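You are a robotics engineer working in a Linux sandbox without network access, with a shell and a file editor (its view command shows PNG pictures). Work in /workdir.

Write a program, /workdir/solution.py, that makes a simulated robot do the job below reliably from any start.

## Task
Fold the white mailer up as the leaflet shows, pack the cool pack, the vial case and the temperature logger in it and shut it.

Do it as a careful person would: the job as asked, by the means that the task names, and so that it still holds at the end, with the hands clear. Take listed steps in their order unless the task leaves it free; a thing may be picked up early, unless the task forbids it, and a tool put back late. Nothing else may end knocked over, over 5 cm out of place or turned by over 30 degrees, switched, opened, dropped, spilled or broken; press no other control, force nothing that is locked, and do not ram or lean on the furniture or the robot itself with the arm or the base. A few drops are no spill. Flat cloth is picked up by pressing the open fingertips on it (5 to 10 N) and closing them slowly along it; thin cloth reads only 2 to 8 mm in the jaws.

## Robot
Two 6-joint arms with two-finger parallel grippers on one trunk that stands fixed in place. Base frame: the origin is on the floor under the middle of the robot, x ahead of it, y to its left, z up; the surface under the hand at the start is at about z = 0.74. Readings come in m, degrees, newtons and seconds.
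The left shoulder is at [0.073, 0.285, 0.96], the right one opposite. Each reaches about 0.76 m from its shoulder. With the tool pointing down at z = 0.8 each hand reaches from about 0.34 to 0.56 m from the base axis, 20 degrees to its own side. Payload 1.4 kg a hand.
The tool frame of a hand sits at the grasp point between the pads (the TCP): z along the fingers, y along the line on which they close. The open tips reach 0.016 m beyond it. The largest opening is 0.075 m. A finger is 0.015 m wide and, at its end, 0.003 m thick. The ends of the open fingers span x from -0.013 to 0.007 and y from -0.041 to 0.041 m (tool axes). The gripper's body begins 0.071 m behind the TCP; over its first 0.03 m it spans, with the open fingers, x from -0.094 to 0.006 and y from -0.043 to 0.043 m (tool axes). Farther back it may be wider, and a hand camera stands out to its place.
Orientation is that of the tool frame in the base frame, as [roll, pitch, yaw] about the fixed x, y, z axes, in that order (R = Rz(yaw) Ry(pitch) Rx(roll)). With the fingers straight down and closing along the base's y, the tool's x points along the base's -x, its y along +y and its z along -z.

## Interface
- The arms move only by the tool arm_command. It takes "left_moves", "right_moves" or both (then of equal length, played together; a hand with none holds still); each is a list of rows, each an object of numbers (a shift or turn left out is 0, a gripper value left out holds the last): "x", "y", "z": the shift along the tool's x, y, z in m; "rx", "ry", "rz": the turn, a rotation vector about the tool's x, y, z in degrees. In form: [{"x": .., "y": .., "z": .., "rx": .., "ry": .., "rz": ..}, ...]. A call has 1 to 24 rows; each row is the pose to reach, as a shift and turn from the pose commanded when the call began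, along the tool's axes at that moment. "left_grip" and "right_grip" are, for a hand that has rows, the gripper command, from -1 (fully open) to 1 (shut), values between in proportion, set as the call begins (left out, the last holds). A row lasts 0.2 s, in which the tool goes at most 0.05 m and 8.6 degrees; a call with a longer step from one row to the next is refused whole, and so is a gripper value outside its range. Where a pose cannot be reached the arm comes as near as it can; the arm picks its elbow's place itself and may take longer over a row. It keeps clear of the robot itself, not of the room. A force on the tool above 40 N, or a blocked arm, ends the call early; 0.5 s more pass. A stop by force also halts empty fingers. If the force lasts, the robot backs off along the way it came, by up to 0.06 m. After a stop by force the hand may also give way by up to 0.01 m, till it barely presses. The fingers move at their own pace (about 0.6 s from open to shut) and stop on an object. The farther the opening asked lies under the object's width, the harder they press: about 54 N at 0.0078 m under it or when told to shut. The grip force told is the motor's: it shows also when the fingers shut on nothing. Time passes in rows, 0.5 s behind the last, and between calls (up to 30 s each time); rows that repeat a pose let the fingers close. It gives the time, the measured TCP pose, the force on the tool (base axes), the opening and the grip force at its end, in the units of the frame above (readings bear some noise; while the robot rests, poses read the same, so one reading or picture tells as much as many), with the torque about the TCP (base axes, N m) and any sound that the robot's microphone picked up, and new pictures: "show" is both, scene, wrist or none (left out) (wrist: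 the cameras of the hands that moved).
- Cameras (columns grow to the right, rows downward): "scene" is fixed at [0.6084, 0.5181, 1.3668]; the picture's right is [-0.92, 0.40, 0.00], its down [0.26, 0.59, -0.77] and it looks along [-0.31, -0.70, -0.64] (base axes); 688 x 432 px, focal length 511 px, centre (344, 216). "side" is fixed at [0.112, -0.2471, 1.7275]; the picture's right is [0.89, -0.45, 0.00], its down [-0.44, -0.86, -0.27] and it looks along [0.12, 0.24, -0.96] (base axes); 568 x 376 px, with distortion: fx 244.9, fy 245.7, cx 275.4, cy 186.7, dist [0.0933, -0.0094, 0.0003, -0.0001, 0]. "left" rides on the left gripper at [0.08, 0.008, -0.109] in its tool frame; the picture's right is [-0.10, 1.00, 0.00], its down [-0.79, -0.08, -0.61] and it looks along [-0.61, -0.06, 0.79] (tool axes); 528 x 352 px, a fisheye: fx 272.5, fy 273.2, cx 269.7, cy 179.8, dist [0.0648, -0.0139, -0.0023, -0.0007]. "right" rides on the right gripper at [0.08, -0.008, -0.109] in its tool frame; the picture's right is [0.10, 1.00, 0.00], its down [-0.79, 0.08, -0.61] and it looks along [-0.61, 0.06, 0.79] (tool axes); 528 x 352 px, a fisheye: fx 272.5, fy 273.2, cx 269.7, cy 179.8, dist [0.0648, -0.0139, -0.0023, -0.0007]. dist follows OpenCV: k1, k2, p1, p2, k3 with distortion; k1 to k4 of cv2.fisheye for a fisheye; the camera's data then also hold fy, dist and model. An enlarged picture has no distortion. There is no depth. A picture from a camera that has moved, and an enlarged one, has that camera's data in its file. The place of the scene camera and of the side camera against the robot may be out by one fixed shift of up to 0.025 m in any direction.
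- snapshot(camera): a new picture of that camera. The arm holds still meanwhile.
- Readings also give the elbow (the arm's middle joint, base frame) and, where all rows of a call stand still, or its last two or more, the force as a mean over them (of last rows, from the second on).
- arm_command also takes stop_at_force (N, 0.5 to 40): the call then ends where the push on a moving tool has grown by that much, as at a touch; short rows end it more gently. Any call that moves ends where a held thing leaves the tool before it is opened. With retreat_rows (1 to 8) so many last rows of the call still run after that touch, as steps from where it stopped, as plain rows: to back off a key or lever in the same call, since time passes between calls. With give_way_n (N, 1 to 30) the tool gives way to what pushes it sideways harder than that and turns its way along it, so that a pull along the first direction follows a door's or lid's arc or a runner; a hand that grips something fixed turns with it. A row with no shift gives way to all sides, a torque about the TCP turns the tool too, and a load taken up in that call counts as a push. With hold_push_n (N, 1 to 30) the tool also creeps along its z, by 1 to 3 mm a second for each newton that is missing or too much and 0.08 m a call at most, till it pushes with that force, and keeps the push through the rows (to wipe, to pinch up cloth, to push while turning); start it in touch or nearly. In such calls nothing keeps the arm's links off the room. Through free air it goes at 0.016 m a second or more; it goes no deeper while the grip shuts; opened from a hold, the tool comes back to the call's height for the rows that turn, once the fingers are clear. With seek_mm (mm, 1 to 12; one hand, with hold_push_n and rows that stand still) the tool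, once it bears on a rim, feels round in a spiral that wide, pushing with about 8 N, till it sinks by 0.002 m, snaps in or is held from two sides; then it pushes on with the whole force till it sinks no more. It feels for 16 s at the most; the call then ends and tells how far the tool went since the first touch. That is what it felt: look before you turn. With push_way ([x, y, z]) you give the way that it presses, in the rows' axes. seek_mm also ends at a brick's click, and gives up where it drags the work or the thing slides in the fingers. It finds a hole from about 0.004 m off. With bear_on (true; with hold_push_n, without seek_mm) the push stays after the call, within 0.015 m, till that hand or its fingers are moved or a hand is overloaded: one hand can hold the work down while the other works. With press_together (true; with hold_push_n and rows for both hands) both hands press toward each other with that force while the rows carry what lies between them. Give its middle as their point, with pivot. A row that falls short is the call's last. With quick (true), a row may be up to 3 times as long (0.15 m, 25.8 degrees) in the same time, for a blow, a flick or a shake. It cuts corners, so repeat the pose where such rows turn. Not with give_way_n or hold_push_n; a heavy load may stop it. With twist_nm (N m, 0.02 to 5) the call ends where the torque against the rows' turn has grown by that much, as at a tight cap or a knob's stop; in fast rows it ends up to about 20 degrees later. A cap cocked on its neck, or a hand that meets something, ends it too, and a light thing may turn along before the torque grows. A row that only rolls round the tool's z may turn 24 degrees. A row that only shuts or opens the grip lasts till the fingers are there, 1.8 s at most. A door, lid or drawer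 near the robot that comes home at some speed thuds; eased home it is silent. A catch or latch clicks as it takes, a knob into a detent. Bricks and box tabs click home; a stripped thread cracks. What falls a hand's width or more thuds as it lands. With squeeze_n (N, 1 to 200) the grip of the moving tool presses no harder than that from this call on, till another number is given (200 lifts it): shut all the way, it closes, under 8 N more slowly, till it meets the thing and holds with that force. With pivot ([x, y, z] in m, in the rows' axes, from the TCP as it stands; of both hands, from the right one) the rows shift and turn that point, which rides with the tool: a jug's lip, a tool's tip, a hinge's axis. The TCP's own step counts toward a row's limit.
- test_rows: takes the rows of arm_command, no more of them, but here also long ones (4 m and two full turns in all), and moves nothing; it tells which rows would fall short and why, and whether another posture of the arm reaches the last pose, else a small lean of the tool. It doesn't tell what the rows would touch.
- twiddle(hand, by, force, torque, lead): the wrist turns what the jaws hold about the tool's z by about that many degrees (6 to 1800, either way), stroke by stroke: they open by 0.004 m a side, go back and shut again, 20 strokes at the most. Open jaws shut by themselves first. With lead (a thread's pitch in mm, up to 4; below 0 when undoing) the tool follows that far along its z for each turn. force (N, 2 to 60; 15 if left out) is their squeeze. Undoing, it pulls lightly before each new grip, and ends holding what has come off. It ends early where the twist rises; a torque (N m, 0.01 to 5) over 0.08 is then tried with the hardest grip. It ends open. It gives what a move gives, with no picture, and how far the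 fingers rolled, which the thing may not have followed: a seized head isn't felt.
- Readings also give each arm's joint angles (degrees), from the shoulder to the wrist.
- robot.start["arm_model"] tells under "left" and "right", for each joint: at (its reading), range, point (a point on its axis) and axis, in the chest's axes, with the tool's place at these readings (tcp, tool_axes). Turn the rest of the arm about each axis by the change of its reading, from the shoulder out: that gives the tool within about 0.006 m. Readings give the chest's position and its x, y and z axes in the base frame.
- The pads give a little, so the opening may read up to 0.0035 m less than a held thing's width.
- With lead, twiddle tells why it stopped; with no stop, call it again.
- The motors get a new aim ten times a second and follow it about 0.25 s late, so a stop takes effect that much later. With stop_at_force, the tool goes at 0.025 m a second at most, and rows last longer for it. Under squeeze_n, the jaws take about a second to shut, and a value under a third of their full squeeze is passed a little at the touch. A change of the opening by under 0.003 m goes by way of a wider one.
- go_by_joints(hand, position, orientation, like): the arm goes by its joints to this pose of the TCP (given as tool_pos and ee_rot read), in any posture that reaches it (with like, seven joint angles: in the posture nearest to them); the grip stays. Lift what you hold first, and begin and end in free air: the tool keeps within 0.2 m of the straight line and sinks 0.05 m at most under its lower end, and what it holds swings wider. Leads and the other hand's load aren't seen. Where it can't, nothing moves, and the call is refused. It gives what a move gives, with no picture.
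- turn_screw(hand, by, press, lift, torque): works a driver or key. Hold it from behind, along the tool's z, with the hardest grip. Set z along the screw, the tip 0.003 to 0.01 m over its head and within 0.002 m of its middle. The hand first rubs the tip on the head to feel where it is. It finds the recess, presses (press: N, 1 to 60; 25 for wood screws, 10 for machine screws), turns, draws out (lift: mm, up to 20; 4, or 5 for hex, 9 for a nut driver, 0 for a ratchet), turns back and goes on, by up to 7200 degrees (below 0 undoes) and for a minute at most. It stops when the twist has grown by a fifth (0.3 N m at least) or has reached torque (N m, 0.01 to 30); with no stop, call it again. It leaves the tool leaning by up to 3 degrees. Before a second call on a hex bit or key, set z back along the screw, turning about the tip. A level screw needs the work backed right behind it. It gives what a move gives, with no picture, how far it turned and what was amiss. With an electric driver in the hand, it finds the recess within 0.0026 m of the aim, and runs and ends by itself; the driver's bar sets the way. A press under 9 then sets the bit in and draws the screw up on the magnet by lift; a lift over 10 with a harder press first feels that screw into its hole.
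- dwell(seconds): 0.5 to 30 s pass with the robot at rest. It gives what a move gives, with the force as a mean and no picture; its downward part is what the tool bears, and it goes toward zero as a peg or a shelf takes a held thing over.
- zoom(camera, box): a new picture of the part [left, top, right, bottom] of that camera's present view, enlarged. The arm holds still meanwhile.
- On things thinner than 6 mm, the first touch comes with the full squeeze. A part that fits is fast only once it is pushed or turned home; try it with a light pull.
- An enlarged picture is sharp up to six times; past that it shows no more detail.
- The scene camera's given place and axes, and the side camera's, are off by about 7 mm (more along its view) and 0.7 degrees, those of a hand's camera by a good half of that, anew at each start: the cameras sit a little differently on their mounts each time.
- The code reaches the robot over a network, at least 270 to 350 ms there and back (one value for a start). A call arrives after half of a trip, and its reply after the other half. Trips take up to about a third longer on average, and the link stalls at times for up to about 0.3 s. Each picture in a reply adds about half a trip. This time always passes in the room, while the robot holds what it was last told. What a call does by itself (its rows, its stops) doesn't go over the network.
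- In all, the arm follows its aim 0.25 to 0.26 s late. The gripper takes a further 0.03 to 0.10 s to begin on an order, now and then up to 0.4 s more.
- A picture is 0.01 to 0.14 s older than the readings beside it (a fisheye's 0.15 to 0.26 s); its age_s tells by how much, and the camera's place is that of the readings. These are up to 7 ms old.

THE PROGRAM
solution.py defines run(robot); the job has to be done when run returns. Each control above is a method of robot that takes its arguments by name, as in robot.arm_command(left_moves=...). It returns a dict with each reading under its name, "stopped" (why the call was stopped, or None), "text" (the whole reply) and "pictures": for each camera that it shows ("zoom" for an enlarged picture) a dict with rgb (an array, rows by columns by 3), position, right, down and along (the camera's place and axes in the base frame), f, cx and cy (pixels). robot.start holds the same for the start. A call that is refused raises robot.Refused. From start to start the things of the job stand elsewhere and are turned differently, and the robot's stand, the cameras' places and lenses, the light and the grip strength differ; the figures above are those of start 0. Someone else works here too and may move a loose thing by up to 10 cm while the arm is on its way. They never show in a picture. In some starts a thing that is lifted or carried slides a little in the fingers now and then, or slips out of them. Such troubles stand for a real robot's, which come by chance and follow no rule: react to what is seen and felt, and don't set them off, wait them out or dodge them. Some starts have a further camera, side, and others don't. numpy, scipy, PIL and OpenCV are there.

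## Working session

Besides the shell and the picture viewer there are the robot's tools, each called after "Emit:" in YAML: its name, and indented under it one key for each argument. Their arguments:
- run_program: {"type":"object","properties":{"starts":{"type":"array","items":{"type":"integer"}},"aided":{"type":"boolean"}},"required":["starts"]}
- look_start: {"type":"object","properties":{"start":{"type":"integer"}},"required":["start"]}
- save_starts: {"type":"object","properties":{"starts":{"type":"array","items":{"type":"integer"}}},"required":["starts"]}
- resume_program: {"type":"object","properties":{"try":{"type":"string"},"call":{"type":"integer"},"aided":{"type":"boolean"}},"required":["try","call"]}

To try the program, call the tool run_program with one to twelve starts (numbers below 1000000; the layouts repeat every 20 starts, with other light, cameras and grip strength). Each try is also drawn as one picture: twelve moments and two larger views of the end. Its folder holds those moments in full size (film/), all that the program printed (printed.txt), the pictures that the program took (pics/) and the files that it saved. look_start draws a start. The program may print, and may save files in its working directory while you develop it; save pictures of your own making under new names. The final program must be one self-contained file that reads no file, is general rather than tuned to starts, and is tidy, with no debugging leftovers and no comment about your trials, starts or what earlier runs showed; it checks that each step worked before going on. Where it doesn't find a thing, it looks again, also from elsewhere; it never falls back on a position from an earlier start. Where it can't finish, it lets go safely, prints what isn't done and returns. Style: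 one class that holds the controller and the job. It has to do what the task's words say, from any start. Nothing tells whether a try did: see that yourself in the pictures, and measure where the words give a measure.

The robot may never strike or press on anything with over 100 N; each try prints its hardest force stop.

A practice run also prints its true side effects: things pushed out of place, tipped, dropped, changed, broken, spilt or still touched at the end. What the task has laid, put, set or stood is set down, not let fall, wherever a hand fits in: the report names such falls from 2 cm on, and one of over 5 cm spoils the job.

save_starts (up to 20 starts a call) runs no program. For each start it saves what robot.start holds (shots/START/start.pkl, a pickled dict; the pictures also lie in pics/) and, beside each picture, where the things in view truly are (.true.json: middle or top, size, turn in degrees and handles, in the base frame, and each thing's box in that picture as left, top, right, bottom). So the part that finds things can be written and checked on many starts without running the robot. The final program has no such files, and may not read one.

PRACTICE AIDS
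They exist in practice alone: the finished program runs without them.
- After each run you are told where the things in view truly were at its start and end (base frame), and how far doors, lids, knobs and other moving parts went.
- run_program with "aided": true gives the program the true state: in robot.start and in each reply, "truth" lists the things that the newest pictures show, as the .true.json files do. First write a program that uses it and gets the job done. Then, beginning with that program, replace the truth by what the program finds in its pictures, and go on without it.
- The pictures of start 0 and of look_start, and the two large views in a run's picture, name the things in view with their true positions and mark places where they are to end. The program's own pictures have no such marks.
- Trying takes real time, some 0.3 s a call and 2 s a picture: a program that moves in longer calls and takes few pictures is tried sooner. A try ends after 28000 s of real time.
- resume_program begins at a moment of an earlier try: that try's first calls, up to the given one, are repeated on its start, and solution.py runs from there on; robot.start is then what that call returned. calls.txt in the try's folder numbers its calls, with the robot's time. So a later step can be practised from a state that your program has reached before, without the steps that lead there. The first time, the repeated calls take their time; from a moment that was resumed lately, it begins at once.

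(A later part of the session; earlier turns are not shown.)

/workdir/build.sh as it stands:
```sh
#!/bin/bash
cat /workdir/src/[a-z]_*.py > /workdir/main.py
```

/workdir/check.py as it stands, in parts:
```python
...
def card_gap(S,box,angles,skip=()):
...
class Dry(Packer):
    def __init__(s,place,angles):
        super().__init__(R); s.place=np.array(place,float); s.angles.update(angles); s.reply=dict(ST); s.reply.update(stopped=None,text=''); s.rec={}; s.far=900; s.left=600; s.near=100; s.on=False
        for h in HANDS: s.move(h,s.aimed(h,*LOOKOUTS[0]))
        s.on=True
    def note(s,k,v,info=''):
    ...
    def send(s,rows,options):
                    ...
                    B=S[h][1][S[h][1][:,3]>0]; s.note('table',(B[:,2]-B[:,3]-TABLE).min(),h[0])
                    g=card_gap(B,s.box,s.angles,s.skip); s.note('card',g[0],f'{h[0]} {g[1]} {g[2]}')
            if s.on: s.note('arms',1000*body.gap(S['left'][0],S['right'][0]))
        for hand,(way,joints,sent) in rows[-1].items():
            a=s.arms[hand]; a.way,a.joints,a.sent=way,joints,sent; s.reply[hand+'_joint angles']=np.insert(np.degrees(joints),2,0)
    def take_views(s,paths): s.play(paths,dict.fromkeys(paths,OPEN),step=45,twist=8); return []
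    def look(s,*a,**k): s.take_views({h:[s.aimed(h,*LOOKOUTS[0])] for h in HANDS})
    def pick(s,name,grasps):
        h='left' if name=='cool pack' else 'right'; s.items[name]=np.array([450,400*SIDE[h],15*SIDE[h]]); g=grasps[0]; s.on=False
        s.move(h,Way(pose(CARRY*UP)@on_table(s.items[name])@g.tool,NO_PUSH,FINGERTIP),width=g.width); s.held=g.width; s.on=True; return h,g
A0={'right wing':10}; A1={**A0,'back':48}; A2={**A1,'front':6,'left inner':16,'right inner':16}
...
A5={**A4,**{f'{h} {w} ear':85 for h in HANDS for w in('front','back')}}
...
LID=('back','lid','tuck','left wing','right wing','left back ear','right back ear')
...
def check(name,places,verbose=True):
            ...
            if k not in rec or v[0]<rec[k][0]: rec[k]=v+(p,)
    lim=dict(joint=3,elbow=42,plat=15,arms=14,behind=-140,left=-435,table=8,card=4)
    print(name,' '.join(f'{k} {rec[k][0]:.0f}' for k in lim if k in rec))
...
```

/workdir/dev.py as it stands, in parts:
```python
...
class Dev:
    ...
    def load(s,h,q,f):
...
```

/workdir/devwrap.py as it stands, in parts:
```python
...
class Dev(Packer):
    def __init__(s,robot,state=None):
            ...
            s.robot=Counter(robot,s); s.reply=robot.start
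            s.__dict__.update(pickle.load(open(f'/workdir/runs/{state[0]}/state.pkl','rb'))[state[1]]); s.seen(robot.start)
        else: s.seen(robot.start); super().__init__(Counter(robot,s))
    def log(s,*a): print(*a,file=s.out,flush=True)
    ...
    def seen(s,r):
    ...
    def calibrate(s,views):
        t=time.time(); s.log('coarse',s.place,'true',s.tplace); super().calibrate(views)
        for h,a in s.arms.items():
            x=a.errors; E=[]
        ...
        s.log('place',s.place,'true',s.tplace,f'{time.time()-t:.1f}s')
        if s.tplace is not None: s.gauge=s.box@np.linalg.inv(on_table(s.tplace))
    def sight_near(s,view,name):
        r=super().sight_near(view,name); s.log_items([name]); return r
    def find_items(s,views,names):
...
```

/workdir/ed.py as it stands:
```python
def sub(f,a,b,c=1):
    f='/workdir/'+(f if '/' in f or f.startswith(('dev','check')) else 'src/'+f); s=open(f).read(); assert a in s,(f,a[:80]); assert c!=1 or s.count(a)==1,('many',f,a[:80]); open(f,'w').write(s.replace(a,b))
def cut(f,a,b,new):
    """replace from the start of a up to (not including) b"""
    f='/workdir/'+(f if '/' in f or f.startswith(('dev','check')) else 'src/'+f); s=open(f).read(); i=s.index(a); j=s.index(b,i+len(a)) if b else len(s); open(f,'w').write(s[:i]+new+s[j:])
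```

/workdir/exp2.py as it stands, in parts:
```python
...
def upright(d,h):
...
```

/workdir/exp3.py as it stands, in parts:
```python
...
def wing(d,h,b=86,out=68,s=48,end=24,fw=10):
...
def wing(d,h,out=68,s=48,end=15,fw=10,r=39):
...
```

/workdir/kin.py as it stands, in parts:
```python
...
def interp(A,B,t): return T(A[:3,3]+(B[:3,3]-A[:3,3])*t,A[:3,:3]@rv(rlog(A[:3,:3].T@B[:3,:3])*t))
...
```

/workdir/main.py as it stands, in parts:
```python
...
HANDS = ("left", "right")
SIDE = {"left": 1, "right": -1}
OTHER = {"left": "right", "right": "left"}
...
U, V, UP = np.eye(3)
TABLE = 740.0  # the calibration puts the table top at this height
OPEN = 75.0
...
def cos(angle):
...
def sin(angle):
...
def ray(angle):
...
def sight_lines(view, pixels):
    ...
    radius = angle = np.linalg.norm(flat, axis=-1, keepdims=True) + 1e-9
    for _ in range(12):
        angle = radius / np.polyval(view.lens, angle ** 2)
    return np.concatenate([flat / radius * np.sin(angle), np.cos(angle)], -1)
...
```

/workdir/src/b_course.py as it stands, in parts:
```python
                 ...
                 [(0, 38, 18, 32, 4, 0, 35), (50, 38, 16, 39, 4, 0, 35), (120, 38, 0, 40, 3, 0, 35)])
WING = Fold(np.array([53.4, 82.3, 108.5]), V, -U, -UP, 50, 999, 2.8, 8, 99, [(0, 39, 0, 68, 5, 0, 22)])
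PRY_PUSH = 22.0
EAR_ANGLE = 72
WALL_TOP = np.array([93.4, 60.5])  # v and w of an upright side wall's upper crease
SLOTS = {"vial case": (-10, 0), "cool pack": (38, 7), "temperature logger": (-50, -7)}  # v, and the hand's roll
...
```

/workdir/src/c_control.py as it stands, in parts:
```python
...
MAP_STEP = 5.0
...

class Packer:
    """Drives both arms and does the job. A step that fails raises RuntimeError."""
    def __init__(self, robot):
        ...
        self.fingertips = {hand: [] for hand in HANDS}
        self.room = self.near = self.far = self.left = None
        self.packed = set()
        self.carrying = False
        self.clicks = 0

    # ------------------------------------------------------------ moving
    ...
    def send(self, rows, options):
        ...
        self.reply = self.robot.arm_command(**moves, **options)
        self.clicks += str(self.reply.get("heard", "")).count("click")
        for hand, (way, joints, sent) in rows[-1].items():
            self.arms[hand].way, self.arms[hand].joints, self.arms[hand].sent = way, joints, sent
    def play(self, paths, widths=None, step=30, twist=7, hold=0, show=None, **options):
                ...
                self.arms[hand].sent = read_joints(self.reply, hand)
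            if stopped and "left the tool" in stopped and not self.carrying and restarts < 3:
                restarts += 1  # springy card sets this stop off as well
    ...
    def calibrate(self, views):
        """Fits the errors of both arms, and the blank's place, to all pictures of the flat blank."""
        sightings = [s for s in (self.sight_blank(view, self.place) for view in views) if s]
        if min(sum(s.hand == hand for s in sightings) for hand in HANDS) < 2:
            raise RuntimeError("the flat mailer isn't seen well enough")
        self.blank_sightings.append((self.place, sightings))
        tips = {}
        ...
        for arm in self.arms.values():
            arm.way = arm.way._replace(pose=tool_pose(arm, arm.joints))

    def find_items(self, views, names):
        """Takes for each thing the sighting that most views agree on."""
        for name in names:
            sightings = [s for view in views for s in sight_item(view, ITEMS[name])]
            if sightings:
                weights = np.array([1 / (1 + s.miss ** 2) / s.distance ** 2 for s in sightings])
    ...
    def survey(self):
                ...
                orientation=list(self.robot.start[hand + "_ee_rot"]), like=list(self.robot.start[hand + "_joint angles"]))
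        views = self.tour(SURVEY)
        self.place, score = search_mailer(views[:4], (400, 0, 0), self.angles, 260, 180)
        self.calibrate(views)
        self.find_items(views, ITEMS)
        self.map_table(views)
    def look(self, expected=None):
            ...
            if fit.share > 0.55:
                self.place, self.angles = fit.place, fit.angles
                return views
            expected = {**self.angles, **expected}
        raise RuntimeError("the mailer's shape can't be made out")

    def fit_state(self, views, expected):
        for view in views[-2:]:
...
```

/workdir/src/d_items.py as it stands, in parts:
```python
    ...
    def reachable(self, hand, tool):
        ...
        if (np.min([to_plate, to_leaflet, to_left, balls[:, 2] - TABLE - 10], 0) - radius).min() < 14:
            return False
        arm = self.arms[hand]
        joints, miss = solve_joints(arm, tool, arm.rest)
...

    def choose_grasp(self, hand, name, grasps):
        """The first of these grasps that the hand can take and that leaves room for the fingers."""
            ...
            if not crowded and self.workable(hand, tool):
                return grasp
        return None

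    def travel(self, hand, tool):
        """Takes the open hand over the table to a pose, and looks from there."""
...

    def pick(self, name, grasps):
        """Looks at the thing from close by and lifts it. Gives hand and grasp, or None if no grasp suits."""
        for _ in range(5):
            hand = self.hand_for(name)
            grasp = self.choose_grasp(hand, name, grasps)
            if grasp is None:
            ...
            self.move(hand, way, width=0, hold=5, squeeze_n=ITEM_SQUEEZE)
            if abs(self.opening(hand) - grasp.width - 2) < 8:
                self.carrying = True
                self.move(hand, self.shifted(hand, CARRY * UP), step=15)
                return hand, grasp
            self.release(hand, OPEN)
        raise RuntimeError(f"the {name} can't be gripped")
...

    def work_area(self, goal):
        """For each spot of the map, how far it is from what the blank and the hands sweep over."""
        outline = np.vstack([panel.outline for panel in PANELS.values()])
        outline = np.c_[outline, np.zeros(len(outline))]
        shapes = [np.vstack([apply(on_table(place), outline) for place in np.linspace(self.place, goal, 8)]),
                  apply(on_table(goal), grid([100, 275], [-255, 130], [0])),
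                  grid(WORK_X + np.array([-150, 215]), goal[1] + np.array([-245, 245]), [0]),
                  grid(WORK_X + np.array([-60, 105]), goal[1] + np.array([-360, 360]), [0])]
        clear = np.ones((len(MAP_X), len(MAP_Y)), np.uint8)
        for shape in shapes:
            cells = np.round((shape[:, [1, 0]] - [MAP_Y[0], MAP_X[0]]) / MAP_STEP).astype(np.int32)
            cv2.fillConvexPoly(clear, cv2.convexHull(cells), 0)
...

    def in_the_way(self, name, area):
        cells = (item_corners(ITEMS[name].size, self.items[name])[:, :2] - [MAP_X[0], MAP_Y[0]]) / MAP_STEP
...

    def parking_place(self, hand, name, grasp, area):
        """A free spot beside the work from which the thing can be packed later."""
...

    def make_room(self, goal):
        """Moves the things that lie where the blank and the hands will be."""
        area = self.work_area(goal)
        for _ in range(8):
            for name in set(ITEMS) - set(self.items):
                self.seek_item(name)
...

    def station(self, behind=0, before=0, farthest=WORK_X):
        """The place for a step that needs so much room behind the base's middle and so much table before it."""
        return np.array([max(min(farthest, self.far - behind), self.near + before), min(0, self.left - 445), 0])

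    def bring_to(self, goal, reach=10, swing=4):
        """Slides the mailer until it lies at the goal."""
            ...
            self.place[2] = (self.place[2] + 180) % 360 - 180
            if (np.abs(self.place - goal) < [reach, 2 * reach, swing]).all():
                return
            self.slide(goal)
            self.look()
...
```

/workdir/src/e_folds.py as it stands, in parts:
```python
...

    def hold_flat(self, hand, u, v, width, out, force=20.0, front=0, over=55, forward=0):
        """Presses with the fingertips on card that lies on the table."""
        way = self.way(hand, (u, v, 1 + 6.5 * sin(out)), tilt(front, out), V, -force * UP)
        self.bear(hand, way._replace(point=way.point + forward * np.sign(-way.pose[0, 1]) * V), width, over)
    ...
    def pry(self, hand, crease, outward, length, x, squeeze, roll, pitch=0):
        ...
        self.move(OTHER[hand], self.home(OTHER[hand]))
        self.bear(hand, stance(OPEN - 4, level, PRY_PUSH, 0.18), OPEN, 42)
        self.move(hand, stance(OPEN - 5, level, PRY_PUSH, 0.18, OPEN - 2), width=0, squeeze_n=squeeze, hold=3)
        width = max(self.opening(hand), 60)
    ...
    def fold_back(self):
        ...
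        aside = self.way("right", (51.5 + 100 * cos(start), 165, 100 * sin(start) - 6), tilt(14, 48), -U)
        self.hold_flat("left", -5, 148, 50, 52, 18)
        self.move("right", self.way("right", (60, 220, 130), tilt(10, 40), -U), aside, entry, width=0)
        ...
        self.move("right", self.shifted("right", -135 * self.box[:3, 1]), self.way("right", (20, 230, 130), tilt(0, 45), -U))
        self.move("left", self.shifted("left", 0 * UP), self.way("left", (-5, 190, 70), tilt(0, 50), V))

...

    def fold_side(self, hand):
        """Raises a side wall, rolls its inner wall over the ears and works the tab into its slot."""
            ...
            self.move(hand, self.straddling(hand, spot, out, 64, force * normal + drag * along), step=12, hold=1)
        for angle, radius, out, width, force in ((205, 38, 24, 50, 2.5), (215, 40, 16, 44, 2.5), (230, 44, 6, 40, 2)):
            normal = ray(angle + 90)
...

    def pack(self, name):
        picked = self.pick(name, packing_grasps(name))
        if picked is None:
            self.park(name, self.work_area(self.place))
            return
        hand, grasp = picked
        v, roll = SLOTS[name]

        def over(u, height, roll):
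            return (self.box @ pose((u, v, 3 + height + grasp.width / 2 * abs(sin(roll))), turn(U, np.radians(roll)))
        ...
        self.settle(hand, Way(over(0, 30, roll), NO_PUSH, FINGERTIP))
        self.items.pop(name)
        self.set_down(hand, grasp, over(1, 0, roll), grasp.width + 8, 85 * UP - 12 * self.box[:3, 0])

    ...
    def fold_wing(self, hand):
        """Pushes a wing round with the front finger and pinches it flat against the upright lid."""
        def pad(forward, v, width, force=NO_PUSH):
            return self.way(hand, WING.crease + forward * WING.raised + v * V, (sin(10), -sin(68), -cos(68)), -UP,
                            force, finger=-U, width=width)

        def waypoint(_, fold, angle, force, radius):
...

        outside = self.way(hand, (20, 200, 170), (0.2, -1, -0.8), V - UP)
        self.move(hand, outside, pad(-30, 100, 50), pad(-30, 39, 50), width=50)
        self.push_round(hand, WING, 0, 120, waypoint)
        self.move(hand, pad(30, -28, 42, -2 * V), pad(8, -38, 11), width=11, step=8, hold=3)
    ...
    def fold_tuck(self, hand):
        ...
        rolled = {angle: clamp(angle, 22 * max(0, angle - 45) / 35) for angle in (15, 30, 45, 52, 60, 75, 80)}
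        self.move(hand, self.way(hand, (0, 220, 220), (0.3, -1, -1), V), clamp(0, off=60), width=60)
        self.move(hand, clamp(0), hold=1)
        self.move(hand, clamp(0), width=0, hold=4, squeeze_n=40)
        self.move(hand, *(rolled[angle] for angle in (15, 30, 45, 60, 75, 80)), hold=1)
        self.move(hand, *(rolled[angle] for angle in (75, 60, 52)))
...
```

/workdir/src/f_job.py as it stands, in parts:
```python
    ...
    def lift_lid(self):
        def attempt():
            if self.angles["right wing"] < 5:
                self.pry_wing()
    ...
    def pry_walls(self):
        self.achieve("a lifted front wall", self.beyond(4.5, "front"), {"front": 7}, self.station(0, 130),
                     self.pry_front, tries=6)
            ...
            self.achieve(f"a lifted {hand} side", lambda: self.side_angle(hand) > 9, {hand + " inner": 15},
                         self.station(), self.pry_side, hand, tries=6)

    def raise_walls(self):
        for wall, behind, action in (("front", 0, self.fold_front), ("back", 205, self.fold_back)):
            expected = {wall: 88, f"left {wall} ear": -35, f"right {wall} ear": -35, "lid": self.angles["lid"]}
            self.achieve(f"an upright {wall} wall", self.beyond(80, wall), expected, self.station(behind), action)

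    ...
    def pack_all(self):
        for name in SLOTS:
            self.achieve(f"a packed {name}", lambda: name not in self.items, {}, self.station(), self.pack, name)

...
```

```bash
cd /workdir; cat > k1.py <<'E'
from ed import *
# ---- holder for the back wall
sub('e_folds.py','''    def hold_flat(self, hand, u, v, width, out, force=20.0, front=0, over=55, forward=0):
        """Presses with the fingertips on card that lies on the table."""
        way = self.way(hand, (u, v, 1 + 6.5 * sin(out)), tilt(front, out), V, -force * UP)''','''    def hold_flat(self, hand, u, v, width, out, force=20.0, front=0, over=55, forward=0, x=V):
        """Presses with the fingertips on card that lies on the table."""
        way = self.way(hand, (u, v, 1 + 6.5 * sin(out)), tilt(front, out), x, -force * UP)''')
sub('e_folds.py','self.hold_flat("left", -5, 148, 50, 52, 18)','''self.move("left", self.way("left", (-40, 190, 120), tilt(0, 20), -U))
        self.hold_flat("left", -10, 146, OPEN, 28, 18, x=-V)''')
sub('e_folds.py','self.move("left", self.shifted("left", 0 * UP), self.way("left", (-5, 190, 70), tilt(0, 50), V))',
 'self.move("left", *self.lifting("left", 40), self.way("left", (-40, 200, 130), tilt(0, 20), -U))')
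# ---- pry
sub('e_folds.py','''        self.bear(hand, stance(OPEN - 4, level, PRY_PUSH, 0.18), OPEN, 42)
        self.move(hand, stance(OPEN - 5, level, PRY_PUSH, 0.18, OPEN - 2), width=0, squeeze_n=squeeze, hold=3)''',
'''        outer, harder = PRY_VARIANTS[self.attempt % len(PRY_VARIANTS)]
        self.bear(hand, stance(OPEN - 4, level, PRY_PUSH, outer), OPEN, 42)
        self.move(hand, stance(OPEN - 5, level, PRY_PUSH, outer, OPEN - 2), width=0, squeeze_n=squeeze + harder, hold=3)''')
sub('b_course.py','PRY_PUSH = 22.0\n','PRY_PUSH = 22.0\nPRY_VARIANTS = ((0.3, 0), (0.42, 3), (0.18, 0))  # the outer finger\'s share of the push, and extra squeeze\n')
sub('c_control.py','''        self.carrying = False
        self.clicks = 0
''','''        self.load = None  # hand, name and grasp while a thing is carried
        self.attempt = 0  # how often the present step has been tried
''')
sub('c_control.py','''        self.clicks += str(self.reply.get("heard", "")).count("click")\n''','')
sub('c_control.py','and not self.carrying and','and not self.load and')
sub('c_control.py','self.room = self.near = self.far = self.left = None','self.room, self.near, self.far, self.left = None, -np.inf, np.inf, np.inf  # the free table')
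sub('c_control.py','for s in sight_item(view, ITEMS[name])]\n            if sightings:','for s in sight_item(view, ITEMS[name]) if s.place[1] < self.left]\n            if sightings:')
sub('c_control.py','''        views = self.tour(SURVEY)
        self.place, score = search_mailer(views[:4], (400, 0, 0), self.angles, 260, 180)
        self.calibrate(views)
''','''        views = []
        for stops in (SURVEY, SEARCH):
            views += self.tour(stops)
            self.place, _ = search_mailer(views[:4] if stops is SURVEY else views, (400, 0, 0), self.angles, 260, 180)
            if self.calibrate(views):
                break
        else:
            raise RuntimeError("the flat mailer can't be found")
''')
sub('c_control.py','''            raise RuntimeError("the flat mailer isn't seen well enough")\n''','''            return False\n''')
sub('c_control.py','''            arm.way = arm.way._replace(pose=tool_pose(arm, arm.joints))\n''','''            arm.way = arm.way._replace(pose=tool_pose(arm, arm.joints))\n        return True\n''')
sub('c_control.py','''to all pictures of the flat blank."""''','''to all pictures of the flat blank, if it's seen."""''')
sub('c_control.py','''                self.place, self.angles = fit.place, fit.angles
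                return views
''','''                self.place, self.angles = fit.place, fit.angles
                self.packed |= {name for name, item in ITEMS.items() if any(self.is_inside(view, item) for view in views)}
                return
''')
sub('c_control.py','''    def fit_state(self''','''    def is_inside(self, view, item):
        """Whether the picture shows a thing between the finished side walls."""
        outlines = [unapply(self.box, on_level(view, outline, 3 + item.size[2]))[:, :2].astype(np.float32)
                    for outline in colour_patches(view, item)]
        return all(map(self.is_locked, HANDS)) and any(
            (np.abs(outline).max(0) < (62, 92)).all() and cv2.contourArea(cv2.convexHull(outline)) > 400
            for outline in outlines)

    def fit_state(self''')
# ---- items
cut('d_items.py','    def choose_grasp(','    def travel(','''    def can_take(self, hand, name, grasp):
        """Whether the hand can take this grasp, and there is room for its fingers."""
        tool = on_table(self.items[name]) @ grasp.tool
        fingers = apply(tool, grid([-12, 5], np.array([-1, 1]) * (grasp.opening / 2 + 4), [14]))
        crowded = any((np.abs(unapply(on_table(place), fingers))[:, :2] < ITEMS[other].size[:2] / 2 + 2).all(1).any()
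                      for other, place in self.items.items() if other != name and other not in self.packed)
        return not crowded and self.workable(hand, tool)

    def choose_grasp(self, hand, name, grasps):
        return next((grasp for grasp in grasps if self.can_take(hand, name, grasp)), None)

''')
cut('d_items.py','            if abs(self.opening(hand) - grasp.width - 2) < 8:','    def work_area(','''            self.load = hand, name, grasp
            if self.has_load():
                self.move(hand, self.shifted(hand, CARRY * UP), step=15)
                return hand, grasp
            self.release(hand, OPEN)
        raise RuntimeError(f"the {name} can't be gripped")

    def has_load(self):
        hand, _, grasp = self.load
        return abs(self.opening(hand) - grasp.width - 2) < 8

    def release(self, hand, width, leaving=HOVER * UP):
        self.load = None
        self.move(hand, self.shifted(hand, 0 * UP), width=width, hold=3, squeeze_n=200)
        self.move(hand, self.shifted(hand, leaving), step=25)

    def set_down(self, tool, width, leaving=HOVER * UP):
        hand, name, _ = self.load
        if not self.has_load():
            raise RuntimeError(f"the {name} has slipped out of the fingers")
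        way = Way(tool, NO_PUSH, FINGERTIP)
        self.move(hand, self.shifted(hand, 12 * UP, way), step=20)
        self.move(hand, way._replace(force=-2 * UP), step=8, hold=1)
        self.release(hand, width, leaving)

    def put_back(self):
        """Returns a thing to where it lay, or notes that it is lost."""
        hand, name, grasp = self.load
        if not self.has_load():
            self.load = None
            del self.items[name]
            return
        way = Way(on_table(self.items[name]) @ grasp.tool, NO_PUSH, FINGERTIP)
        height = 88 if self.angles["front"] > 60 else CARRY
        rise = way.pose[2, 3] + height - self.arms[hand].way.pose[2, 3]
        self.move(hand, self.shifted(hand, rise * UP), self.shifted(hand, height * UP, way), step=25)
        self.set_down(way.pose, grasp.opening)

''')
cut('d_items.py','    def work_area(','    def in_the_way(','''    def work_area(self, goal):
        """For each spot of the map, how far it is from what the blank and the hands will sweep over."""
        outline = np.vstack([panel.outline for panel in PANELS.values()])
        outline, last = np.c_[outline, np.zeros(len(outline))], np.array([WORK_X + 10, goal[1], 0])
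        return distances([np.vstack([apply(on_table(place), outline) for place in np.linspace(*ends, 8)])
                          for ends in ((self.place, goal), (goal + (-10, 15, 4), last + (0, 15, 4)),
                                       (goal - (10, 15, 4), last - (0, 15, 4)))]
                         + [apply(on_table(goal), grid([130, 265], [-260, 0], [0])),
                            apply(on_table(last), grid([-65, 90], [-360, 360], [0]))])

''')
cut('d_items.py','    def parking_place(','    def make_room(','''    def parking_places(self, hand, name, area):
        """Free places beside the work, the handiest first."""
        spots = grid(MAP_X, MAP_Y)[((area > 46) & (self.room > 48)).ravel()]
        for other, place in self.items.items():
            if other != name and other not in self.packed:
                spots = spots[np.linalg.norm(spots - place[:2], axis=1) > 100]
        cost = (np.linalg.norm(spots - (450, 400 * SIDE[hand]), axis=1)
                + 0.5 * np.linalg.norm(spots - self.items[name][:2], axis=1))
        spots = spots[np.argsort(cost)]
        spots = spots[np.sort(np.unique(spots // 25, axis=0, return_index=True)[1])[:60]]
        outward = np.degrees(np.arctan2(*(spots - self.arms[hand].points[0, :2]).T[::-1]))
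        return [np.array([*spot, yaw + twist]) for spot, yaw in zip(spots, outward) for twist in (0, 180, 30, 210, -30, 150)]

    def plan_parking(self, name, area):
        """A grasp and a place to carry the thing to, where possible one from which it can be packed."""
        hand = self.hand_for(name)
        grasps = list(itertools.islice((g for g in any_grasps(name) if self.can_take(hand, name, g)), 0, 48, 4))
        places = self.parking_places(hand, name, area)
        handy = (place for place in places
                 if any(self.workable(hand, on_table(place) @ grasp.tool) for grasp in packing_grasps(name)))
        for place in itertools.chain(handy, places):
            for grasp in grasps:
                if self.workable(hand, on_table(place) @ grasp.tool):
                    return grasp, place
        raise RuntimeError(f"there is no way to move the {name}")

    def park(self, name, area):
        grasp, place = self.plan_parking(name, area)
        hand = self.hand_for(name)
        if self.pick(hand, name, [grasp]):
            tool = on_table(place) @ grasp.tool
            self.move(hand, Way(pose(CARRY * UP) @ tool, NO_PUSH, FINGERTIP), step=25)
            self.items[name] = place
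            self.set_down(tool, grasp.opening)
            if self.sight_near(self.take_views({hand: [self.arms[hand].way]})[0], name) > 200:
                self.seek_item(name)

    def clear_hands(self):
        """Sets down what is carried, lets go, backs both hands off along their fingers and lifts them."""
        if self.load:
            self.put_back()
        for hand, arm in self.arms.items():
            if arm.way.pose[2, 3] < TABLE + 100 or arm.width < OPEN:
                self.move(hand, self.shifted(hand, 0 * UP), width=min(OPEN, self.opening(hand) + 20), hold=2,
                          squeeze_n=200)
                self.move(hand, self.shifted(hand, 50 * UP - 30 * arm.way.pose[:3, 2]))

''')
sub('d_items.py','''    def pick(self, name, grasps):
        """Looks at the thing from close by and lifts it. Gives hand and grasp, or None if no grasp suits."""
        for _ in range(5):
            hand = self.hand_for(name)
''','''    def pick(self, hand, name, grasps):
        """Looks at the thing from close by and lifts it. Gives the grasp, or None if none suits."""
        for _ in range(5):
''')
sub('d_items.py','return hand, grasp\n','return grasp\n')
sub('d_items.py','for _ in range(8):\n            for name in set','for _ in range(12):\n            for name in set')
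sub('d_items.py','''            if (np.abs(self.place - goal) < [reach, 2 * reach, swing]).all():
                return
''','''            leaning = any(15 < self.angles[hand + " wall"] < 80 for hand in HANDS)  # leaves nothing to press on
            if leaning or (np.abs(self.place - goal) < [reach, 2 * reach, swing]).all():
                return
''')
sub('c_control.py','''class Packer:''','''def distances(shapes):
    """For each spot of the map, how far it is from the hulls of these sets of points."""
    clear = np.ones((len(MAP_X), len(MAP_Y)), np.uint8)
    for shape in shapes:
        cells = np.round((shape[:, [1, 0]] - [MAP_Y[0], MAP_X[0]]) / MAP_STEP).astype(np.int32)
        cv2.fillConvexPoly(clear, cv2.convexHull(cells), 0)
    return MAP_STEP * cv2.distanceTransform(clear, cv2.DIST_L2, 5)


class Packer:''')
# ---- pack
cut('e_folds.py','    def pack(','        v, roll = SLOTS[name]','''    def pack(self, name):
        if name not in self.items:
            self.seek_item(name)
        hand = self.hand_for(name)
        grasp = self.pick(hand, name, packing_grasps(name))
        if grasp is None:
            self.park(name, distances([apply(self.box, grid([-100, 130], [-160, 160], [0]))]))
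            return
''')
sub('e_folds.py','''        self.items.pop(name)
        self.set_down(hand, grasp, over(1, 0, roll), grasp.width + 8, 85 * UP - 12 * self.box[:3, 0])''',
'''        self.set_down(over(1, 0, roll), grasp.width + 8, 85 * UP - 12 * self.box[:3, 0])
        del self.items[name]''')
sub('f_job.py','lambda: name not in self.items, {}, self.station(), self.pack, name)','lambda: name in self.packed, {}, self.station(), self.pack, name, tries=6)')
# ---- side retry
cut('e_folds.py','    def fold_side(','        for angle, radius, out, width, force in ((205','''    def raise_side(self, hand):
        """Shovels the shut fingers in under a side, raises it and opens the jaws on the way."""
        def raising(angle, radius, out, width, force, front, u):
            return self.straddling(hand, (93.4, 1.5) + radius * ray(angle), out, width, force * ray(angle + 90), front, u)

        self.move(hand, self.straddling(hand, (236, 60), 50, 0, front=12, u=0))
        self.move(hand, self.straddling(hand, (232, 8), 58, 0, front=12, u=0), hold=1)
        self.move(hand, self.straddling(hand, (226, 3), 58, 0, front=12, u=0),
                  self.straddling(hand, (206, 3), 58, 0, front=12, u=0), step=12)
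        self.move(hand, raising(12, 108, 58, 0, 1, 12, 0), raising(30, 102, 52, 0, 1, 24, 5),
                  raising(40, 100, 46, 0, 1, 30, 10), step=20)
        self.move(hand, raising(55, 94, 44, 64, 1, 36, 10), width=64, hold=2)
        self.move(hand, raising(65, 80, 42, 64, 1, 40, 14), raising(78, 72, 42, 64, 1, 40, 18),
                  raising(90, 69, 42, 64, 2, 40, 18), step=20)

    def right_side(self, hand):
        """Cages the upper edge of a half-rolled side that has sprung back, and sets it upright."""
        def caging(angle, force=0.0):
            out = np.interp(angle, [50, 90], [50, 38])
            pad = (93.4, 1.5) + 48 * ray(angle) + 1.5 * ray(angle - 90)
            return self.straddling(hand, pad - 36 * ray(-out), out, 36, force * ray(angle + 90),
                                   np.interp(angle, [50, 90], [28, 40]))

        angles = np.linspace(min(self.angles[hand + " wall"], 80) - 8, 92, 4)
        first = caging(angles[0])
        self.move(hand, self.shifted(hand, -50 * first.pose[:3, 2], first), width=36)
        self.move(hand, first, *(caging(angle, 2) for angle in angles[1:]), step=14, hold=1)

    def fold_side(self, hand):
        """Raises a side wall, rolls its inner wall over the ears and works the tab into its slot."""
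        if self.side_angle(hand) - self.angles[hand + " wall"] < 55:
            self.raise_side(hand)
            rolling = ROLLING
        else:
            self.right_side(hand)
            rolling = ROLLING[3:]
        for top, radius, out, force, drag in rolling:
            along, normal, width = ray(110 + top), ray(200 + top), self.arms[hand].width
            spot = WALL_TOP + 6.6 * ray(90 + top) + radius * along - 1.5 * normal
            self.move(hand, self.straddling(hand, spot, out, width, force * normal + drag * along), step=12, hold=1)
''')
sub('b_course.py','SLOTS = ','''# Rolling a side over: the top strip's angle, the finger's distance from it, the hand's lean, the push and the drag.
# A push close to the narrow strip folds that strip; one farther out would fold the inner wall alone.
ROLLING = ((20, 8, 42, 7, 0), (40, 8, 42, 7, 1), (60, 10, 42, 6, 2), (80, 12, 38, 6, 3), (95, 14, 32, 6, 3.5),
           (105, 16, 25, 6, 3.5))
SLOTS = ''')
# ---- wing and tuck from the measured lid
sub('e_folds.py','''        def pad(forward, v, width, force=NO_PUSH):
            return self.way(hand, WING.crease + forward * WING.raised + v * V, (sin(10), -sin(68), -cos(68)), -UP,
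                            force, finger=-U, width=width)
''','''        def pad(forward, v, width, force=NO_PUSH):
            return self.way(hand, wing.crease + forward * wing.raised + v * V, (sin(10), -sin(68), -cos(68)), -UP,
                            force, finger=-U, width=width)
''')
sub('e_folds.py','''        outside = self.way(hand, (20, 200, 170), (0.2, -1, -0.8), V - UP)
        self.move(hand, outside, pad(-30, 100, 50), pad(-30, 39, 50), width=50)
        self.push_round(hand, WING, 0, 120, waypoint)''','''        wing = WING._replace(crease=np.insert(lid_point(89 + self.angles["lid"], 89, 48), 1, 82.3))
        outside = self.way(hand, (20, 200, 170), (0.2, -1, -0.8), V - UP)
        self.move(hand, outside, pad(-30, 100, 50), pad(-30, 39, 50), width=50)
        self.push_round(hand, wing, 0, 120, waypoint)''')
sub('b_course.py','WING = Fold(np.array([53.4, 82.3, 108.5]), V,','WING = Fold(None, V,')
sub('e_folds.py','''        self.move(hand, self.way(hand, (0, 220, 220), (0.3, -1, -1), V), clamp(0, off=60), width=60)
        self.move(hand, clamp(0), hold=1)
        self.move(hand, clamp(0), width=0, hold=4, squeeze_n=40)
        self.move(hand, *(rolled[angle] for angle in (15, 30, 45, 60, 75, 80)), hold=1)''',
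'''        back = 86 - self.angles["back"] - self.angles["lid"]
        start = self.angles["tuck"] - back
        self.move(hand, self.way(hand, (0, 220, 220), (0.3, -1, -1), V), clamp(start, back, 60), width=60)
        self.move(hand, clamp(start, back), hold=1)
        self.move(hand, clamp(start, back), width=0, hold=4, squeeze_n=40)
        self.move(hand, *(rolled[angle] for angle in (15, 30, 45, 60, 75, 80) if angle > start), hold=1)''')
# ---- job
sub('f_job.py','if self.angles["right wing"] < 5:','if self.angles["right wing"] < 5 or self.attempt % 3 == 2:')
open('/workdir/src/f_job.py','a').write('''
    def do_job(self):
        steps = {"making room": self.prepare, "lifting the lid": self.lift_lid, "lifting the walls' edges": self.pry_walls,
                 "raising the front and back walls": self.raise_walls, "turning the ears in": self.turn_ears,
                 "locking the side walls": self.lock_sides, "packing": self.pack_all,
                 "folding the wings and the tuck flap": self.turn_flaps, "shutting the lid": self.shut}
        for number, step in enumerate(steps.values()):
            try:
                step()
            except (RuntimeError, self.robot.Refused) as trouble:
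                print(f"Stopped: {trouble}. Not done: {', '.join(list(steps)[number:])}.")
                self.clear_hands()
                return
        print("The mailer is folded, packed and shut.")
''')
sub('devwrap.py','''s.log('coarse',s.place,'true',s.tplace); super().calibrate(views)''','''s.log('coarse',s.place,'true',s.tplace)
        if not super().calibrate(views): s.log('NOT CALIBRATED'); return False''')
sub('devwrap.py','''s.gauge=s.box@np.linalg.inv(on_table(s.tplace))\n''','''s.gauge=s.box@np.linalg.inv(on_table(s.tplace))\n        return True\n''')
sub('devwrap.py','''s.seen(robot.start)\n        else''','''s.seen(robot.start); s.load=None; s.attempt=0\n        else''')
sub('check.py','''    def pick(s,name,grasps):
        h='left' if name=='cool pack' else 'right'; s.items''','''    def seek_item(s,name): s.items[name]=np.array([450,400*(1 if name=='cool pack' else -1),0])
    def pick(s,h,name,grasps):
        s.items''')
sub('check.py','s.on=True; return h,g','s.on=True; s.load=h,name,g; return g')
sub('check.py',""" 'pack':""",""" 'retry':({**A5,'left wall':54,'left top':38,'left inner':70},lambda d:holding(d,d.fold_side,'left'),()),
 'pack':""")
sub('check.py',"g=card_gap(B,s.box,s.angles,s.skip);","""g=card_gap(B,s.box,s.angles,s.skip)
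                    if s.skip and h=='right' and s.angles['back']<60 and s.arms['left'].way.force.any() and row is rows[-1]:
                        for b in range(50,165,4):
                            for l in (0,-10,-20): gg=card_gap(S['left'][1],s.box,{**s.angles,'back':b,'lid':l},[n for n in PANELS if n not in LID]); s.note('swing',gg[0],f'{b} {gg[1:]}')
                    pass;""")
sub('check.py',"table=8,card=4)","table=8,card=4,swing=12)")
E
python3 k1.py && ./build.sh && python3 check.py back,retry,sideL,pack,wingL,tuck "[(350,-40,0),(395,0,0)]" 2>&1 | tail -40
```

```text
back joint 12 elbow 73 plat 34 arms 53 behind -196 left -290 table 39 card 38 swing 1
       behind -196 fold_back:1450 r (350, -40, 0)
       swing 1 fold_back:1450 162 ('left back ear', 5) (395, 0, 0)
retry joint 20 elbow 110 plat 3 arms 11 behind -29 left -301 table 48 card -0
       plat 3 hold:1324 r (350, -40, 0)
       arms 11 fold_side:1537  (350, -40, 0)
       card -0 right_wall:1305 r right wing 0 (395, 0, 0)
sideL joint 16 elbow 110 plat 3 arms 11 behind -64 left -415 table 13 card -0
       plat 3 hold:1324 r (350, -40, 0)
       arms 11 fold_side:1537  (350, -40, 0)
       card -0 right_wall:1305 r right wing 0 (395, 0, 0)
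pack joint 27 elbow 99 plat 29 arms -21 behind -87 left -461 table 62 card 22
       arms -21 release:1118  (350, -40, 0)
       left -461 pack:1557  (350, -40, 0)
wingL joint 20 elbow 97 plat -13 arms 53 behind -88 left -364 table 55 card 2
       plat -13 hold:1324 r (350, -40, 0)
       card 2 fold_wing:1581 l left wing 13 (350, -40, 0)
tuck joint 2 elbow 67 plat -8 arms 47 behind -46 left -233 table 94 card 54
       joint 2 fold_tuck:1598 rJ4 (350, -40, 0)
       plat -8 hold:1324 l (350, -40, 0)
```

```bash
cd /workdir; cat > k1.py <<'E'
from ed import *
sub('e_folds.py','self.hold_flat("left", -10, 146, OPEN','self.hold_flat("left", -10, 148, OPEN')
E
python3 k1.py && ./build.sh && python3 check.py front,retry,sideR,pack,wingL,wingR,tuck,shut "[(385,-55,4),(385,15,-4),(405,-55,-4)]" 2>&1 | tail -40
```

```text
front joint 19 elbow 91 plat 11 arms 44 behind -53 left -221 table 27 card 10
       plat 11 fold_front:1437 r (385, 15, -4)
retry joint 24 elbow 100 plat 33 arms 17 behind -44 left -311 table 48 card -2
       card -2 right_wall:1305 r tuck 53 (385, -55, 4)
sideR joint 18 elbow 95 plat 19 arms 13 behind -85 left -282 table 13 card 22
       arms 13 fold_side:1537  (385, 15, -4)
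pack joint 35 elbow 86 plat 49 arms -25 behind -52 left -476 table 62 card 21
       arms -25 release:1118  (385, 15, -4)
       left -476 pack:1557  (385, -55, 4)
wingL joint 19 elbow 87 plat 17 arms 53 behind -102 left -368 table 55 card 1
       card 1 fold_wing:1581 l left wing 13 (385, 15, -4)
wingR joint 7 elbow 78 plat 19 arms 53 behind -102 left -282 table 55 card -1
       card -1 fold_wing:1580 r right wing 11 (385, -55, 4)
tuck joint 3 elbow 65 plat 19 arms 45 behind -59 left -282 table 94 card 54
shut joint 26 elbow 67 plat 91 arms 31 behind -2 left -297 table 67 card 81
```

```bash
cd /workdir; cat > k1.py <<'E'
from ed import *
sub('d_items.py','''        for _ in range(5):
            grasp = self.choose''','''        for _ in range(5):
            self.move(OTHER[hand], self.way(OTHER[hand], (340, 280, 160), -UP, -U, frame=WORLD))
            grasp = self.choose''')
sub('f_job.py','''self.station(0, 130),''','''self.station(farthest=402),''')
sub('f_job.py','''        for wall, behind, action in (("front", 0, self.fold_front), ("back", 205, self.fold_back)):''',
'''        for wall, station, action in (("front", self.station(farthest=402), self.fold_front),
                                      ("back", self.station(205), self.fold_back)):''')
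sub('f_job.py','expected, self.station(behind), action)','expected, station, action)')
sub('f_job.py','''self.station(), self.pry_side''','''self.station(farthest=402), self.pry_side''')
cut('d_items.py','    def station(','    def bring_to(','''    def station(self, behind=0, farthest=WORK_X):
        """The place for a step that needs so much room behind the base's middle."""
        return np.array([min(farthest, self.far - behind), min(0, self.left - 445), 0])

''')
sub('check.py',"s.on=False\n        s.move(h,Way","s.on=False; s.move(OTHER[h], s.way(OTHER[h], (340, 280, 160), -UP, -U, frame=WORLD))\n        s.move(h,Way")
E
python3 k1.py && ./build.sh && python3 check.py front,frontpry,sidepry "[(392,15,-4),(412,-55,4)]" 2>&1 | tail -40;  python3 check.py pack "[(385,15,-4),(405,-55,4)]" 2>&1 | tail; grep -h '^near' runs/05[012]*/log.txt
```

```text
front joint 22 elbow 97 plat 17 arms 44 behind -53 left -221 table 27 card 10
frontpry joint 20 elbow 67 plat 77 arms 44 behind 7 left -258 table 80 card 77
sidepry joint 5 elbow 58 plat 81 arms 53 behind -57 left -258 table 65 card 31
pack joint 29 elbow 82 plat 49 arms 53 behind -52 left -476 table 62 card 21
       left -476 pack:1558  (405, -55, 4)
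near 165.0 far 555.0
near 140.0 far 540.0
near 290.0 far 735.0
near 170.0 far 600.0
near 245.0 far 695.0
near 300.0 far 750.0
near 165.0 far 550.0
near 290.0 far 730.0
near 295.0 far 750.0
near 165.0 far 550.0 left 400.0
near 290.0 far 730.0 left 500.0
near 210.0 far 650.0 left 495.0
```

```bash
cd /workdir; cat > k1.py <<'E'
from ed import *
cut('d_items.py','    def station(','    def bring_to(','''    def station(self, behind=0, before=0, farthest=WORK_X):
        """The place for a step that needs so much room behind the base's middle and so much table before it."""
        return np.array([max(min(farthest, self.far - behind), self.near + before), min(0, self.left - 445), 0])

''')
sub('f_job.py','''{"front": 7}, self.station(farthest=402),''','''{"front": 7}, self.station(0, 130, 402),''')
E
python3 k1.py && ./build.sh && cat > k3.py <<'E'
# parking plans for all layouts with truth items and synthetic maps
import check,json,time; from check import *
I=json.load(open('items.json')); P=json.load(open('poses.json'))
for k in map(str,range(20)):
  for far,left in ([(550,400)] if k in('0',) else [(max(545,P[k][0]*1000+275),400 if k in '1 8 11 12 17 18 19'.split() else 500)]):
    d=Dry([P[k][0]*1000,P[k][1]*1000,np.degrees(P[k][2])],{}); d.far=far; d.left=left; d.near=far-440
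    d.items={n:np.array([v[0]*1000,v[1]*1000,v[2]+90]) for n,v in I[k].items()}
    free=np.zeros((len(MAP_X),len(MAP_Y)),np.uint8); free[np.ix_((MAP_X>d.near)&(MAP_X<far),MAP_Y<left-15)]=1
    d.room=MAP_STEP*cv2.distanceTransform(np.pad(free,1),cv2.DIST_L2,5)[1:-1,1:-1]
    area=d.work_area(d.station(288,farthest=360)); o=[]; t=time.time()
    for n in sorted(ITEMS,key=lambda n:-abs(d.items[n][1])):
        if d.in_the_way(n,area):
            try: g,p=d.plan_parking(n,area); d.items[n]=p; o.append(f'{n[:4]}->{p.round().astype(int).tolist()}')
            except RuntimeError as e: o.append('FAIL '+n)
    d.place=d.station()
    for n in SLOTS:
        if d.choose_grasp(d.hand_for(n),n,packing_grasps(n)) is None:
            try: g,p=d.plan_parking(n,distances([apply(d.box, grid([-100, 130], [-160, 160], [0]))])); d.items[n]=p; o.append(f'| {n[:4]}->{p.round().astype(int).tolist()} {d.choose_grasp(d.hand_for(n),n,packing_grasps(n)) is not None}')
            except RuntimeError as e: o.append('| FAIL '+n)
        d.packed.add(n)
    print(k,int(far),left,*o,f'{time.time()-t:.0f}s')
E
python3 k3.py 2>&1 | tail -22
```

```text
0 550 400 vial->[455, -455, -21] cool->[295, 325, 6] | cool->[415, 335, 6] True 2s
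1 651 400 vial->[545, -365, -8] temp->[425, -455, -23] cool->[540, 335, 4] 1s
2 545 500 vial->[445, -410, -16] cool->[450, 410, 196] | temp->[450, -400, -14] True 1s
3 558 500 temp->[450, -410, -16] vial->[350, -415, 158] cool->[450, 410, 16] 1s
4 567 500 cool->[450, 410, 196] vial->[450, -410, -16] temp->[350, -415, -22] 1s
5 545 500 cool->[455, 410, 16] vial->[450, -410, -16] 0s
6 652 500 temp->[450, -410, -16] vial->[545, -345, -5] 1s
7 581 500 temp->[450, -410, -16] cool->[450, 410, 196] 1s
8 745 400 cool->[540, 335, 4] | vial->[450, -400, 166] True | temp->[450, -400, -14] True 3s
9 630 500 cool->[455, 410, 16] temp->[455, -410, -16] 1s
10 649 500 cool->[455, 410, 196] temp->[455, -410, -16] 1s
11 655 400 cool->[540, 335, 184] temp->[435, -455, -22] | vial->[490, -370, -9] True 1s
12 655 400 temp->[430, -455, -23] cool->[540, 335, 4] 1s
13 603 500 cool->[450, 410, 16] vial->[445, -410, -16] temp->[540, -370, -8] 1s
14 545 500 temp->[445, -410, 164] vial->[345, -415, 158] | cool->[450, 400, 14] True 1s
15 746 500 vial->[450, -410, -16] cool->[450, 410, 16] temp->[545, -355, -6] 2s
16 545 500 vial->[450, -410, -16] | cool->[450, 400, 194] True | temp->[450, -400, -14] True 2s
17 644 400 temp->[430, -455, -23] vial->[545, -355, -6] cool->[540, 335, 4] 1s
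18 707 400 temp->[450, -455, -22] | cool->[480, 335, 5] True 2s
19 709 400 vial->[470, -455, 159] temp->[545, -375, 171] 3s
```

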